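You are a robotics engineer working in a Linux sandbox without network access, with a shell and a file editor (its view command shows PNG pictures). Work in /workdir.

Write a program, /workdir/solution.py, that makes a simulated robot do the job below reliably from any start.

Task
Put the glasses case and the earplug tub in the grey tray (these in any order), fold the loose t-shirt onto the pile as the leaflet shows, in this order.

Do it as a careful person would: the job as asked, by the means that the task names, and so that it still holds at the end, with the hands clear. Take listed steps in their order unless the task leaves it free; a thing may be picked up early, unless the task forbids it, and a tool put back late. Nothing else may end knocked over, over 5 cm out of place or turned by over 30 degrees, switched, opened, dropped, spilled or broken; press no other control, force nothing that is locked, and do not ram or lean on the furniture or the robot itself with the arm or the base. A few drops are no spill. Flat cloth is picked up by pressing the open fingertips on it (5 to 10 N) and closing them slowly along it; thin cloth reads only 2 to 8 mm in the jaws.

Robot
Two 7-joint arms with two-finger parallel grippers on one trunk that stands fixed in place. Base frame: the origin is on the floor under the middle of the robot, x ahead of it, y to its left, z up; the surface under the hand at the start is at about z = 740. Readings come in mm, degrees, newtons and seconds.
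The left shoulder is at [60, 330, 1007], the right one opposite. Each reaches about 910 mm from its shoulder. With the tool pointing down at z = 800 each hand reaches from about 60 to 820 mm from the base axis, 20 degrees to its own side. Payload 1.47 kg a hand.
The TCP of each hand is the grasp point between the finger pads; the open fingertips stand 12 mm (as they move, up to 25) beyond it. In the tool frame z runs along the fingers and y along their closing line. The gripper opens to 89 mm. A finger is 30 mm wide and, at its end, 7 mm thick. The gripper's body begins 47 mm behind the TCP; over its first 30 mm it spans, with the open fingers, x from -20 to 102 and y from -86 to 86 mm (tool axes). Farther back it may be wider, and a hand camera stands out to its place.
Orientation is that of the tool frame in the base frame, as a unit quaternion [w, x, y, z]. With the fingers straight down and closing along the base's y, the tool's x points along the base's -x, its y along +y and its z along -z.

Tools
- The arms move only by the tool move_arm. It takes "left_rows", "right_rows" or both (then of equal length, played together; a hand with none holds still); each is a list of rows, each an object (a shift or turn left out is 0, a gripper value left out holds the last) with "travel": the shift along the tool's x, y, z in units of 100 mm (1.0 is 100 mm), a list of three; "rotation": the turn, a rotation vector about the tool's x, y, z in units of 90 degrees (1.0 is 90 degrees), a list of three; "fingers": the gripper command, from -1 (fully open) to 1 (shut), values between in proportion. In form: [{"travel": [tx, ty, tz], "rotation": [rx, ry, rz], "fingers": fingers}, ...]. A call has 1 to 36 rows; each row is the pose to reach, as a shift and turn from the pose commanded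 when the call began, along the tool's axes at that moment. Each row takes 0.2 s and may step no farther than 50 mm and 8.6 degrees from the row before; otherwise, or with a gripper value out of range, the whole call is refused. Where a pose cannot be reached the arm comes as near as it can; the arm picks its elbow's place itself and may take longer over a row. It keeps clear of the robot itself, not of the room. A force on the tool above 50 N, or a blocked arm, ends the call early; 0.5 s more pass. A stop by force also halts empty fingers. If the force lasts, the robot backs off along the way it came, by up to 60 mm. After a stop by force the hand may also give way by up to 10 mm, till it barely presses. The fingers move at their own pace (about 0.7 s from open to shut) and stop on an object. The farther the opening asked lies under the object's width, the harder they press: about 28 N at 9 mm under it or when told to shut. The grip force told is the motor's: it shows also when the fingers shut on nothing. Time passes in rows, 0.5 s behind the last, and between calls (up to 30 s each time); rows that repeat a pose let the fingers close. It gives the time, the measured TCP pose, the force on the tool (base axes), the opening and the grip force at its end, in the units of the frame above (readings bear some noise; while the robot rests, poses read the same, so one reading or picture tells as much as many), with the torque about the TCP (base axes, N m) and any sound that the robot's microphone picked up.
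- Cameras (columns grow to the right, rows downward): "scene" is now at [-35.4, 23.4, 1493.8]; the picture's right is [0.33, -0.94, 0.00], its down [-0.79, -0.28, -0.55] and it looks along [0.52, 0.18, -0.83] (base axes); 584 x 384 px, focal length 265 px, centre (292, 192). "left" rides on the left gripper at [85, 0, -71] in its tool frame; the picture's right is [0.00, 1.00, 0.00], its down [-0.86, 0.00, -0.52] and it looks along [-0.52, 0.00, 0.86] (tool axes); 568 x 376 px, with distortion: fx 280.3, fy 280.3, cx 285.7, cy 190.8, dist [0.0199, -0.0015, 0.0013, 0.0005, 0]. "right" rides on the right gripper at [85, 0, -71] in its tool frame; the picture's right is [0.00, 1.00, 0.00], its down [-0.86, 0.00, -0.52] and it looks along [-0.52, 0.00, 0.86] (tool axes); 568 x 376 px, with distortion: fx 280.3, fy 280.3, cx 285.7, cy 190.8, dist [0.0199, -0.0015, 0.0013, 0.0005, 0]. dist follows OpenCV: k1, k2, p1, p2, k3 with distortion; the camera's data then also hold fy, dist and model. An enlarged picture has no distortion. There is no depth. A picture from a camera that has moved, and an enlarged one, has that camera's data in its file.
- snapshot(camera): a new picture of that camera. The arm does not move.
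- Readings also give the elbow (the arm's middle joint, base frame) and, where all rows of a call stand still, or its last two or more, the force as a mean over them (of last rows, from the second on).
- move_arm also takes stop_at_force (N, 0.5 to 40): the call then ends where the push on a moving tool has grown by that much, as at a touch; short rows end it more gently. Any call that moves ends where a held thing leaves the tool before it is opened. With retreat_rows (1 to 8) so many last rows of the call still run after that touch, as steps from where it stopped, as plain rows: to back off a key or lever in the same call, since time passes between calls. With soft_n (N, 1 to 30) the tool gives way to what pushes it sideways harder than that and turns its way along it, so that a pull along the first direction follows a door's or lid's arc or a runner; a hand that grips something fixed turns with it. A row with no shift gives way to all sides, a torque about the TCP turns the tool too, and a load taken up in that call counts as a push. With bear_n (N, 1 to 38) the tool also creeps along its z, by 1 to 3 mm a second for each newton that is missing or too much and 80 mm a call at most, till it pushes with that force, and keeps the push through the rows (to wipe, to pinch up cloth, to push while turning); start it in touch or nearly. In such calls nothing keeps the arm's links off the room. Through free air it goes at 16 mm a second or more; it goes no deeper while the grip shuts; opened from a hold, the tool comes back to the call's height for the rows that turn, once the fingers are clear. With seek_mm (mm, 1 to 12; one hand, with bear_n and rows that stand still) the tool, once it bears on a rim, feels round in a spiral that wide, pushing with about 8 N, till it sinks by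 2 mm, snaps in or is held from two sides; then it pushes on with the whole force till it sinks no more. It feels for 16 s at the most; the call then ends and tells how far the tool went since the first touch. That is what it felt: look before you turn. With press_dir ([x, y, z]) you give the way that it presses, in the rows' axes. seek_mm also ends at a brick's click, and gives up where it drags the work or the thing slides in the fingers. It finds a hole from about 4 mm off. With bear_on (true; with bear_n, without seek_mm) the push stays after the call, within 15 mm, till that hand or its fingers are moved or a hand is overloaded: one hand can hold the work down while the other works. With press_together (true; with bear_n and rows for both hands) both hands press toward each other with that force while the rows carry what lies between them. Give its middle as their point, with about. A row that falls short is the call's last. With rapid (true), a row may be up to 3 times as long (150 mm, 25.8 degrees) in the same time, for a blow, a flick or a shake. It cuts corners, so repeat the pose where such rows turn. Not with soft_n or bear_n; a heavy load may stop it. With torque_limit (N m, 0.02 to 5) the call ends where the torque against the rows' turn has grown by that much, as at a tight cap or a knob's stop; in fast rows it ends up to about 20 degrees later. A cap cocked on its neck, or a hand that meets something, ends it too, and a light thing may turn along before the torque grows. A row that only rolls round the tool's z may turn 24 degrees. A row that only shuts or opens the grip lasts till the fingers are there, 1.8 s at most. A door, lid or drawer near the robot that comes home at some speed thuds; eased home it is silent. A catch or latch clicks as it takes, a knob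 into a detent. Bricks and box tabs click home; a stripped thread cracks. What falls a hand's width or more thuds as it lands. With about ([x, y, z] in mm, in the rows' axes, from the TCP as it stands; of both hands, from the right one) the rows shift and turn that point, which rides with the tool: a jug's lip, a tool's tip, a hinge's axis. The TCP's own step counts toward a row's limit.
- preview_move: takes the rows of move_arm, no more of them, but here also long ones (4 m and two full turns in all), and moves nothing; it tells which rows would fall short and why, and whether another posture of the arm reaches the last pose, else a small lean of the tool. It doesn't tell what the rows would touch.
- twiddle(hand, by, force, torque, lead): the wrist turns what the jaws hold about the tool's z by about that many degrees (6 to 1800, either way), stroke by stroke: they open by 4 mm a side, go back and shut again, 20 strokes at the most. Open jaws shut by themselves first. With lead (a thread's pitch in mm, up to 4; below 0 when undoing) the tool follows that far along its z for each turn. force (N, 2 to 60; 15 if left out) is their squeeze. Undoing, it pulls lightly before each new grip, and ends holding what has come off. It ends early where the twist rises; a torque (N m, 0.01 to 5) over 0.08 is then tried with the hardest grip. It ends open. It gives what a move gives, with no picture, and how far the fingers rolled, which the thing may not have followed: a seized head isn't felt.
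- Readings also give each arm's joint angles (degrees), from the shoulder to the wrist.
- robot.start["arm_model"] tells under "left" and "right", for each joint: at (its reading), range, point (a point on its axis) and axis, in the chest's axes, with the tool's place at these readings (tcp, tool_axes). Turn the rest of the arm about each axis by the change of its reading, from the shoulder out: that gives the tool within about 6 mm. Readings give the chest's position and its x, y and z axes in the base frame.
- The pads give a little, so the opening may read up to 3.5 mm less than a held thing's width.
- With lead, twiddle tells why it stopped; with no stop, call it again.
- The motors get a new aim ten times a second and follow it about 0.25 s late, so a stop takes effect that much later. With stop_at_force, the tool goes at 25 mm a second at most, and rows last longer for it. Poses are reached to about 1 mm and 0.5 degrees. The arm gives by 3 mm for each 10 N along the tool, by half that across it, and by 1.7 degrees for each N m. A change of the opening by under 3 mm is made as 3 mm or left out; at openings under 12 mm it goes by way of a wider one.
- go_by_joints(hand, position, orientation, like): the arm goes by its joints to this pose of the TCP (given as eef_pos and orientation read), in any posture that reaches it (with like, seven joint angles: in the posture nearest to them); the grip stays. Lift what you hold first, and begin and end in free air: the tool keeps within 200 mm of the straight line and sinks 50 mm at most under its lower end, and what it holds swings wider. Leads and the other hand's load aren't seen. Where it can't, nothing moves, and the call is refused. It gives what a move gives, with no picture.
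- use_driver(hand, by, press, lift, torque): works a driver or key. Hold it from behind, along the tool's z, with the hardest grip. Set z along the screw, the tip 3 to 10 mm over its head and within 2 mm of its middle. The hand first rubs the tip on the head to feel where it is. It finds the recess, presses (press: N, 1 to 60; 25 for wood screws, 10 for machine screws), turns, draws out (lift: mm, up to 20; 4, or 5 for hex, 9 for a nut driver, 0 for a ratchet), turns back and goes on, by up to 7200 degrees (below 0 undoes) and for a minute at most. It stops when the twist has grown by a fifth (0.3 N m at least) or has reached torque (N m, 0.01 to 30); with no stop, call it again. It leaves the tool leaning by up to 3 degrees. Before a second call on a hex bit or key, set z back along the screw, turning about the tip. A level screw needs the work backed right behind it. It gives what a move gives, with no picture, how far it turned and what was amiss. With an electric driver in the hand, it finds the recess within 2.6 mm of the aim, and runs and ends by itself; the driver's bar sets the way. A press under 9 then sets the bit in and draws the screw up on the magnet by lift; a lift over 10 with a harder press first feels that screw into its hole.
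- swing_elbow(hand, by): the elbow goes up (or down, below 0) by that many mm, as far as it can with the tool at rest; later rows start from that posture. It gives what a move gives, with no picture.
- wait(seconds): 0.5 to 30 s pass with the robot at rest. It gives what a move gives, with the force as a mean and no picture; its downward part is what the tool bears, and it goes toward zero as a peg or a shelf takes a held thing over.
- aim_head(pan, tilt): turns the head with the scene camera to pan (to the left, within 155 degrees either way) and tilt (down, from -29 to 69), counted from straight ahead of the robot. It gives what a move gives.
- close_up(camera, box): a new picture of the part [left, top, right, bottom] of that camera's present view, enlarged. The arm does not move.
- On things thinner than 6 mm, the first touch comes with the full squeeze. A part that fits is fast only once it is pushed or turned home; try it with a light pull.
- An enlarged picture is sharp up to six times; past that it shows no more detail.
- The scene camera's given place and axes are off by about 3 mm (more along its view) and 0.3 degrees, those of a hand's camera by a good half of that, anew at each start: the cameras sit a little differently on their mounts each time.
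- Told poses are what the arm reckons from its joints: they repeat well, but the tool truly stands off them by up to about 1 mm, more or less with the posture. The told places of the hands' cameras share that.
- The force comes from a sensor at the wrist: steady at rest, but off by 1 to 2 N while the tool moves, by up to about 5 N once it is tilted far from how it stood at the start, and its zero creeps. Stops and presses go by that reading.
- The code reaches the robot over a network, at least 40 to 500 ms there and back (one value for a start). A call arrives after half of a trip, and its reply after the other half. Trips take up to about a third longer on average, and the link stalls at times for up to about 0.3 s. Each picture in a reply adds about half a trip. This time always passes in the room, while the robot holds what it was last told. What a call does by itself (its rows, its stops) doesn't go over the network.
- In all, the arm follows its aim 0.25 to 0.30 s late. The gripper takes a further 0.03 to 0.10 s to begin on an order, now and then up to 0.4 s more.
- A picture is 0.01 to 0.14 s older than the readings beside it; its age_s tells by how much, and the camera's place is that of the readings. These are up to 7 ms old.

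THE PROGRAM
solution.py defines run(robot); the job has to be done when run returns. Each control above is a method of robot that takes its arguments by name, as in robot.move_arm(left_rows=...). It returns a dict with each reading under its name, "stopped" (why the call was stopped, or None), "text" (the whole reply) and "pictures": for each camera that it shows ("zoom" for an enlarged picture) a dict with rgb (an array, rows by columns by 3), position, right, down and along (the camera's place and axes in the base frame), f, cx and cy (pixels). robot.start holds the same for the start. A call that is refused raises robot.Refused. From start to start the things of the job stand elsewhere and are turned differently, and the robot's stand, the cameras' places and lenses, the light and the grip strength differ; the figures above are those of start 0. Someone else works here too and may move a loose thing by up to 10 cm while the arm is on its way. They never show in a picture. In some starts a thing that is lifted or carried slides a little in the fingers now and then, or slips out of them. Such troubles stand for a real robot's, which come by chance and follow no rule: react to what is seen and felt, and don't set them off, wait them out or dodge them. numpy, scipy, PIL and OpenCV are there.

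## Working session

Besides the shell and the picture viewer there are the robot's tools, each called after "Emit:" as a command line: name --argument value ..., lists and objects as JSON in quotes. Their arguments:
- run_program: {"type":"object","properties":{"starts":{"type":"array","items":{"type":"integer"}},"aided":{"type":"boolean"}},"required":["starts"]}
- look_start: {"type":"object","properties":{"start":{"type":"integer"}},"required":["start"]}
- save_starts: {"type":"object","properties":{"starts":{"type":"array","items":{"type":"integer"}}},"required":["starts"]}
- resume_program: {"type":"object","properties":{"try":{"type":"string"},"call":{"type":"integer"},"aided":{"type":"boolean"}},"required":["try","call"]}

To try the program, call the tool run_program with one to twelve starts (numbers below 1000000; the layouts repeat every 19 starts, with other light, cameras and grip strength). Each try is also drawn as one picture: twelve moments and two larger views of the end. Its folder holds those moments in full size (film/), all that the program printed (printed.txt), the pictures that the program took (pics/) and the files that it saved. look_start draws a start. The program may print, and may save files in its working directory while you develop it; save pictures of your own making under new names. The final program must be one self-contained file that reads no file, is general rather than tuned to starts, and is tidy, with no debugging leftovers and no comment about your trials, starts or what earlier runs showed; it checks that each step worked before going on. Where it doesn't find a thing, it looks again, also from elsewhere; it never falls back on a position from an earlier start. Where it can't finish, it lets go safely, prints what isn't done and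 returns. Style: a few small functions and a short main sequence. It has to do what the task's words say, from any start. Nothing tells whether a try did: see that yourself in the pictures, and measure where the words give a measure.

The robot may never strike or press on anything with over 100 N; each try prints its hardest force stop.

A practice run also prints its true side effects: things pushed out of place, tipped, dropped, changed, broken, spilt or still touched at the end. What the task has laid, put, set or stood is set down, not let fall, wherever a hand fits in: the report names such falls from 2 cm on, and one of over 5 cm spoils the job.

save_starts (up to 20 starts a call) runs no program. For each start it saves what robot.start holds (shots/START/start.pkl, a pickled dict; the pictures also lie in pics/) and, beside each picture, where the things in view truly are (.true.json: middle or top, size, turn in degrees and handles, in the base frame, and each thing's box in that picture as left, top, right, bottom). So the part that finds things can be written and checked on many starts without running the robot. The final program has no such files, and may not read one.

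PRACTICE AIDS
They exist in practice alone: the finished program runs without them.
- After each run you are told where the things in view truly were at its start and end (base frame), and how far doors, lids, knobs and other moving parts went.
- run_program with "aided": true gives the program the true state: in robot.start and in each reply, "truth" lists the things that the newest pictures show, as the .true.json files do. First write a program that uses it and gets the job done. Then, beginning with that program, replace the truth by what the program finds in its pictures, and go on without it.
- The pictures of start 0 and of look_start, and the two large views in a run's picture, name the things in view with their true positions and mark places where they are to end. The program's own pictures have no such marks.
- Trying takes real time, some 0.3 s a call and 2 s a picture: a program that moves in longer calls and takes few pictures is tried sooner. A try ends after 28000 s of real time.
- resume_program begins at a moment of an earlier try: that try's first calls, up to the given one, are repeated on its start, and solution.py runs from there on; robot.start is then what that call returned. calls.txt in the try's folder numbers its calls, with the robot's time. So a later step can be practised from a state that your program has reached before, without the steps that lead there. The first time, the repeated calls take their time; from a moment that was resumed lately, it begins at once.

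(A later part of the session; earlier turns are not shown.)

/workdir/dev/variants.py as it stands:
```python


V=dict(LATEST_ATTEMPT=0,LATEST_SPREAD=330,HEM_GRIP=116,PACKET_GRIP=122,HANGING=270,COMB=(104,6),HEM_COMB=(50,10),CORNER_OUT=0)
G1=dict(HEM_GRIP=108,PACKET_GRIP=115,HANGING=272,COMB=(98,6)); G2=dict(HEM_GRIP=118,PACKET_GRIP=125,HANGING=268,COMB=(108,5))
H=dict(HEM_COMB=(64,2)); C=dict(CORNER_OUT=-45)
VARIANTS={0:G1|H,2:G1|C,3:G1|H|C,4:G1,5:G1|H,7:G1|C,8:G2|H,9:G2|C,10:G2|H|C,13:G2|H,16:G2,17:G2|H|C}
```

View /tmp/a.png

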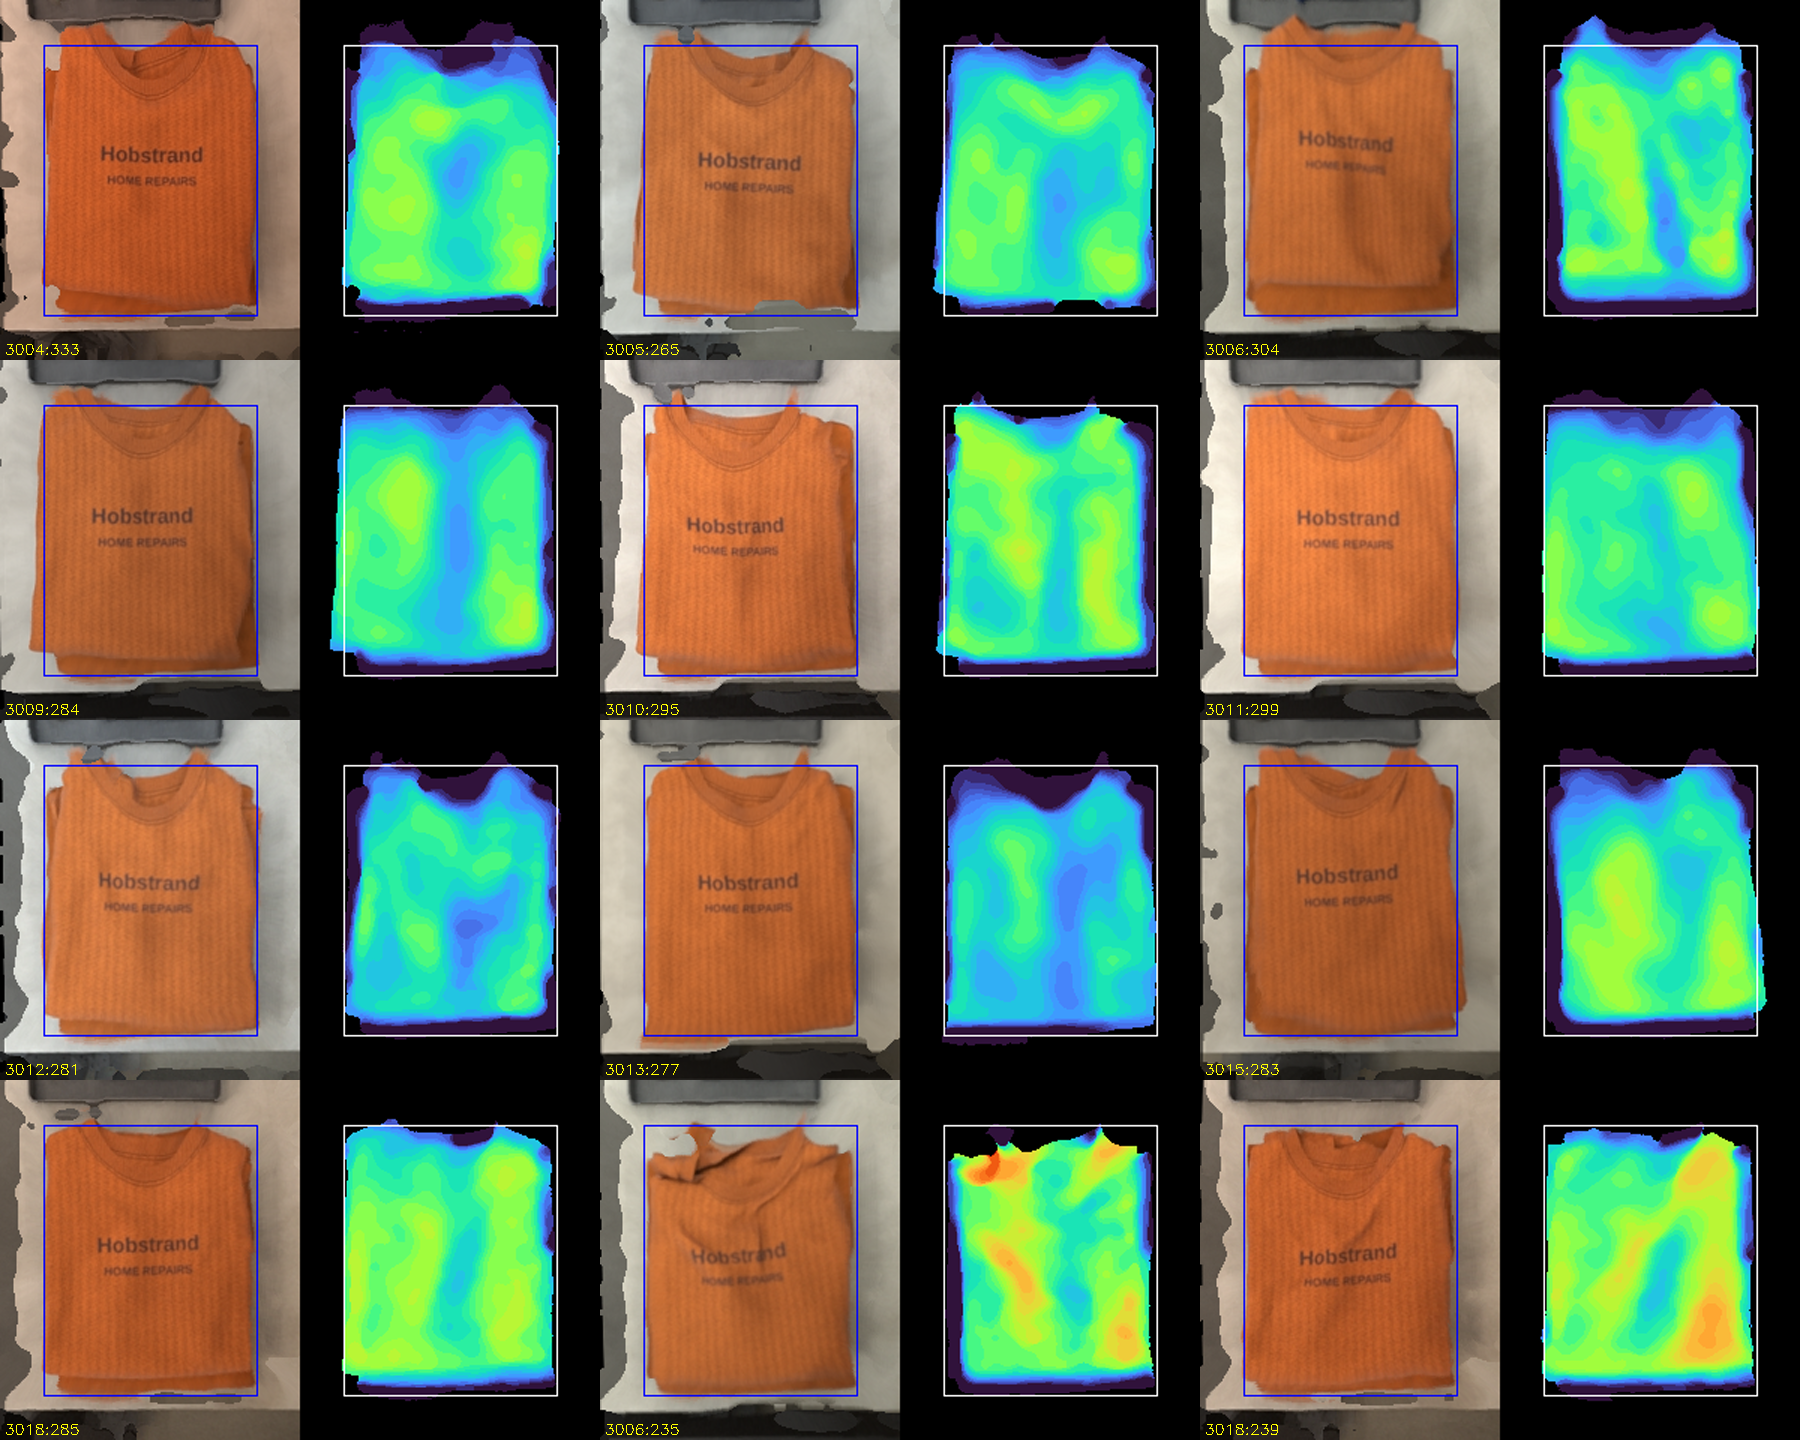

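```bash
cd /workdir; grep -n "LATEST_ATTEMPT\|LATEST_SPREAD" -r dev/src solution.py; cat dev/build.py; diff solution.py dev/solution_045.py && echo same; wc -l solution.py
```

```text
dev/src/e_shirt.py:11:LATEST_ATTEMPT, LATEST_SPREAD = 380, 400  # seconds after which no new attempt or spreading is begun
dev/src/e_shirt.py:157:    while arms.clock() < LATEST_SPREAD:
dev/src/e_shirt.py:413:        if arms.clock() > LATEST_ATTEMPT:
solution.py:698:LATEST_ATTEMPT, LATEST_SPREAD = 380, 400  # seconds after which no new attempt or spreading is begun
solution.py:844:    while arms.clock() < LATEST_SPREAD:
solution.py:1100:        if arms.clock() > LATEST_ATTEMPT:
"""build.py final | dev [extra.py] | resume TRY step@call 'code' [extra.py]"""
import sys,glob,pickle
src=''.join(open(f).read() for f in sorted(glob.glob('/workdir/dev/src/[a-y]_*.py')))
mode=sys.argv[1]
if mode!='final':
    resume=None; extra=sys.argv[2:] 
    if mode=='resume':
        S=pickle.load(open(f'/workdir/runs/{sys.argv[2]}/steps.pkl','rb')); s=S[sys.argv[3]]
        resume=dict(call=int(sys.argv[3].split('@')[1]),aims=s['aims'],openings=s['openings'],pile=s['frames'][0],code=sys.argv[4],start=int(sys.argv[2].split('start')[1])); extra=sys.argv[5:]
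    for e in extra: src+='\n\n'+open(e).read()
    import json; ids={n:pickle.load(open(f'/workdir/shots/{n}/start.pkl','rb'))['right_eef_pos'] for n in range(19)}
    ids={n:[float(x) for x in v] for n,v in ids.items()}
    src+=open('/workdir/dev/variants.py').read()
    src+=f'''
IDS={ids!r}
RESUME={resume!r}
STEPS="locate_pile stow pick_up set_down trail stretch_out free_hem turn_over spread_face_down fold_far_side fold_hem lay_on_pile measure_strip fold_shirt smooth_down clear_pile put_down comb_collar stroke_shoulders"
VALUES="find_pile fit_tray find_thing find_shirt is_face_up tauten"
'''+open('/workdir/dev/src/z_dev.py').read()
open('/workdir/solution.py','w').write(src); compile(src,'s','exec'); print(len(src.splitlines()),'lines')
same
1119 solution.py
```

```bash
cd /workdir; sed -i 's/^LATEST_ATTEMPT, LATEST_SPREAD = 380, 400 /LATEST_ATTEMPT, LATEST_SPREAD = 2600, 2900 /' dev/src/e_shirt.py; python3 dev/build.py final; diff solution.py dev/solution_045.py; python3 -c "import solution; print('ok', solution.run)"; grep -n "open(\|pickle\|truth\|imwrite\|\.save" solution.py; sed -n 830,875p solution.py; sed -n 1040,1119p solution.py
```

```text
1119 lines
698c698
< LATEST_ATTEMPT, LATEST_SPREAD = 2600, 2900  # seconds after which no new attempt or spreading is begun
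---
> LATEST_ATTEMPT, LATEST_SPREAD = 380, 400  # seconds after which no new attempt or spreading is begun
ok <function run at 0x7fa957cc1e40>
def next_corner(mask, count):
    """The corner to take the shirt up by: a near one, then far ones; the right end if the collar lies that way."""
    if count == 0:
        return corner(mask, 145)
    far = far_corner(mask)
    mirrored = find_shirt(mask[:, ::-1], 0.65) is not None
    if mirrored or count % 4 == 0 or np.linalg.norm(far.origin - SHOULDERS[LEFT][:2]) > 845:
        return corner(mask, -100)
    return far


def spread_out(arms, pile, count):
    """Stretches the shirt out until its collar and one side lie open; returns its frame and whether it lies face up."""
    mask = survey(arms, pile)[1]
    while arms.clock() < LATEST_SPREAD:
        stretch_out(arms, pile, *trail(arms, pile, next_corner(mask, count)))
        picture, mask = survey(arms, pile)
        shirt, count = find_shirt(mask, 0.65), count + 1
        if shirt is not None:
            return shirt, is_face_up(picture, mask, shirt)
    raise Setback("the shirt does not spread out")


def abreast(bench, span, left, right):
    """Aims for both hands, span apart along the table's edge, each given as (ahead of the bench, height, lean)."""
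    return {hand: drawn_in(hand, aim(bench.at((x, y)), TABLE_Z + h, 90, (lean, 0)))
            for hand, (x, h, lean), y in ((LEFT, left, 690), (RIGHT, right, 690 - span))}


def turn_over(arms, pile, shirt):
    """Hangs the shirt from its far shoulder and hem corner, and lays it on its other face with that side folded in."""
    bench, heading = bench_of(pile), shirt.angle + 180
    seen = look_closely(arms, pile, {LEFT: (shirt.at((49, 142)), heading), RIGHT: (shirt.at(HEM - 35), heading)})
    neck = np.clip(shirt.local(corner(seen[LEFT], heading).origin)[1], NECK[1] - 20, NECK[1] + 20)
    grips = {LEFT: shirt.at(edge_point(seen[LEFT], shirt, neck + 62) + (20, 0)),
             RIGHT: corner(seen[RIGHT], shirt.angle + 35).at((22, 0))}
    pinch(arms, {hand: (grips[hand], heading) for hand in HANDS}, opening=2 * GATHERED)
    arms.move({LEFT: aim(bench.at((340, 620)), TABLE_Z + 210, 65), RIGHT: aim(bench.at((140, 90)), TABLE_Z + 230, 90)})
    shoulder = [(400, 540, 35), (545, 525, 45), (535, 490, 45), (465, 455, 40), (400, 375, 35), (320, 330, 30),
                (200, 230, 25), (110, 130, 25), (65, 50, 25), (55, 20, 25), (30, 13, 25)]
    hem = [(400, 610, 25), (545, 595, 30), (535, 560, 30), (465, 525, 30), (400, 445, 25), (320, 400, 20),
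           (200, 300, 15), (105, 200, 5), (40, 110, 0), (68, 65, -10), (132, 20, -20)]
    span = np.clip(np.linalg.norm(grips[LEFT] - grips[RIGHT]) + 24, 607, 630)  # taut, or the fold would bow out
    arms.move(*[abreast(bench, span + 6 * (right[1] < 100), left, right) for left, right in zip(shoulder, hem)], step=40)
    let_go(arms, {LEFT: 170, RIGHT: 0}, 28)

    """Strokes both shoulders toward the far end, which takes the slack out of the top layer."""
    arms.openings.update(dict.fromkeys(HANDS, 12))
    arms.move(*[across_pile(pile, end - (42, 0), height, 196) for height in (100, 22)])
    arms.fingers(HANDS, 12, rows=10, bear_n=6)
    arms.fingers(HANDS, 12, rows=6, shift=24 * unit(pile.angle), bear_n=6)
    arms.rise(HANDS, PILE_Z + 100)
    arms.move({LEFT: HOME[LEFT]})


def inspect(arms, pile):
    """Scans the shirt on the pile and makes sure that it still is a packet with its front on top."""
    scan = scan_pile(arms, pile)
    if has_come_apart(*scan):
        raise Setback("it came apart on the pile")
    return scan


def smooth_down(arms, pile):
    """Combs, strokes and pats the laid shirt as far as it needs it, and checks the result."""
    scan = inspect(arms, pile)
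    if has_collar_fallen_back(*scan):
        comb_collar(arms, pile, *scan)
        scan = inspect(arms, pile)
    for count in range(4):
        end, spots = collar_end(*scan), bumps(*scan, 8)
        short = count < 3 and end[0] < PILE_LENGTH / 2 and chest_print(*scan)[0] < 14
        if not (short or spots):
            break
        if short:
            stroke_shoulders(arms, pile, end)
        for spot in spots:
            pat(arms, pile, spot)
        scan = inspect(arms, pile)
    if flaws(*scan):
        raise Setback(", ".join(flaws(*scan)))


def clear_pile(arms, pile):
    """Takes the shirt back to the folding place if it lies on the pile."""
    top = on_the_pile(*scan_pile(arms, pile))
    if area(top) > 20000:
        depth = cv2.distanceTransform(top.astype(np.uint8), cv2.DIST_L2, 5)
        pinch(arms, {RIGHT: (pile.at(PILE_GRID[np.unravel_index(np.argmax(depth), top.shape)]), 90)}, z=PILE_Z + 8)
        put_down(arms, pile)


def fold_shirt(arms, pile):
    """Folds the shirt onto the pile, beginning anew after a setback as long as there is time."""
    for attempt in range(10):
        try:
            if attempt:
                clear_pile(arms, pile)
            shirt, face_up = spread_out(arms, pile, min(attempt, 1))
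            fold_far_side(arms, pile, *lay_face_down(arms, pile, shirt, face_up))
            lay_on_pile(arms, pile, *fold_hem(arms, pile))
            smooth_down(arms, pile)
            return
        except arms.troubles as trouble:
            print(f"Setback with the t-shirt: {trouble}.")
            put_down(arms, pile)
        if arms.clock() > LATEST_ATTEMPT:
            break
    raise Setback("the t-shirt does not lie neatly on the pile")


def run(robot):
    arms = Arms(robot)
    to_do = [f"{TUB.name} into the tray", f"{CASE.name} into the tray", "t-shirt onto the pile"]
    try:
        arms.straighten_up()
        pile = locate_pile(arms)
        for thing in (TUB, CASE):
            stow(arms, thing, pile)
            to_do.pop(0)
        fold_shirt(arms, locate_pile(arms))
        print("Done.")
    except arms.troubles as trouble:
        print(f"Giving up: {trouble}. Not done: {', '.join(to_do)}.")
    with suppress(*arms.troubles):
        arms.go_home()
```

```bash
mkdir -p /tmp/fk; cd /tmp/fk; timeout 200 python3 /workdir/dev/fake.py 043_start2 2>&1 | tail -15; for d in /workdir/runs/045_*; do echo "$(basename $d): $(tail -1 $d/calls.txt | cut -c1-90) | $(tail -2 $d/printed.txt | tr '\n' ' ' | cut -c1-200)"; done
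```

```text
stow t=71 None
stow t=125 None
trail t=154 (array([556.,  12.]), np.float64(789.4820067917908))
stretch_out t=176 None
turn_over t=209 None
fold_far_side t=234 None
fold_hem t=273 (Frame(origin=array([505., 290.]), angle=np.float64(-90.0)), np.float64(206.38287467180243))
lay_on_pile t=305 None
bumps t=316 [array([-138.,  -90.]), array([-82., -96.])]
bumps t=351 [array([-130.,  -84.]), array([16., 44.])]
bumps t=374 [array([-134.,  -88.])]
bumps t=391 [array([-122.,  -90.])]
bumps t=408 []
flaws t=408 []
Done.
045_start3004: 302 572.6 s move_arm | Done. 
045_start3005: 238 461.6 s move_arm | Done. 
045_start3006: 278 550.4 s move_arm | Setback with the t-shirt: its edges are not on the pile's, it is not the pile's size. Giving up: the t-shirt does not lie neatly on the pile. Not done: t-shirt onto the pile. 
045_start3009: 254 572.2 s move_arm | Done. 
045_start3010: 266 500.4 s move_arm | Done. 
045_start3011: 270 511.4 s go_by_joints | Done. 
045_start3012: 252 474.9 s move_arm | Done. 
045_start3013: 249 502.8 s move_arm | Done. 
045_start3015: 252 479.9 s move_arm | Done. 
045_start3018: 257 492.0 s go_by_joints | Done. 
```

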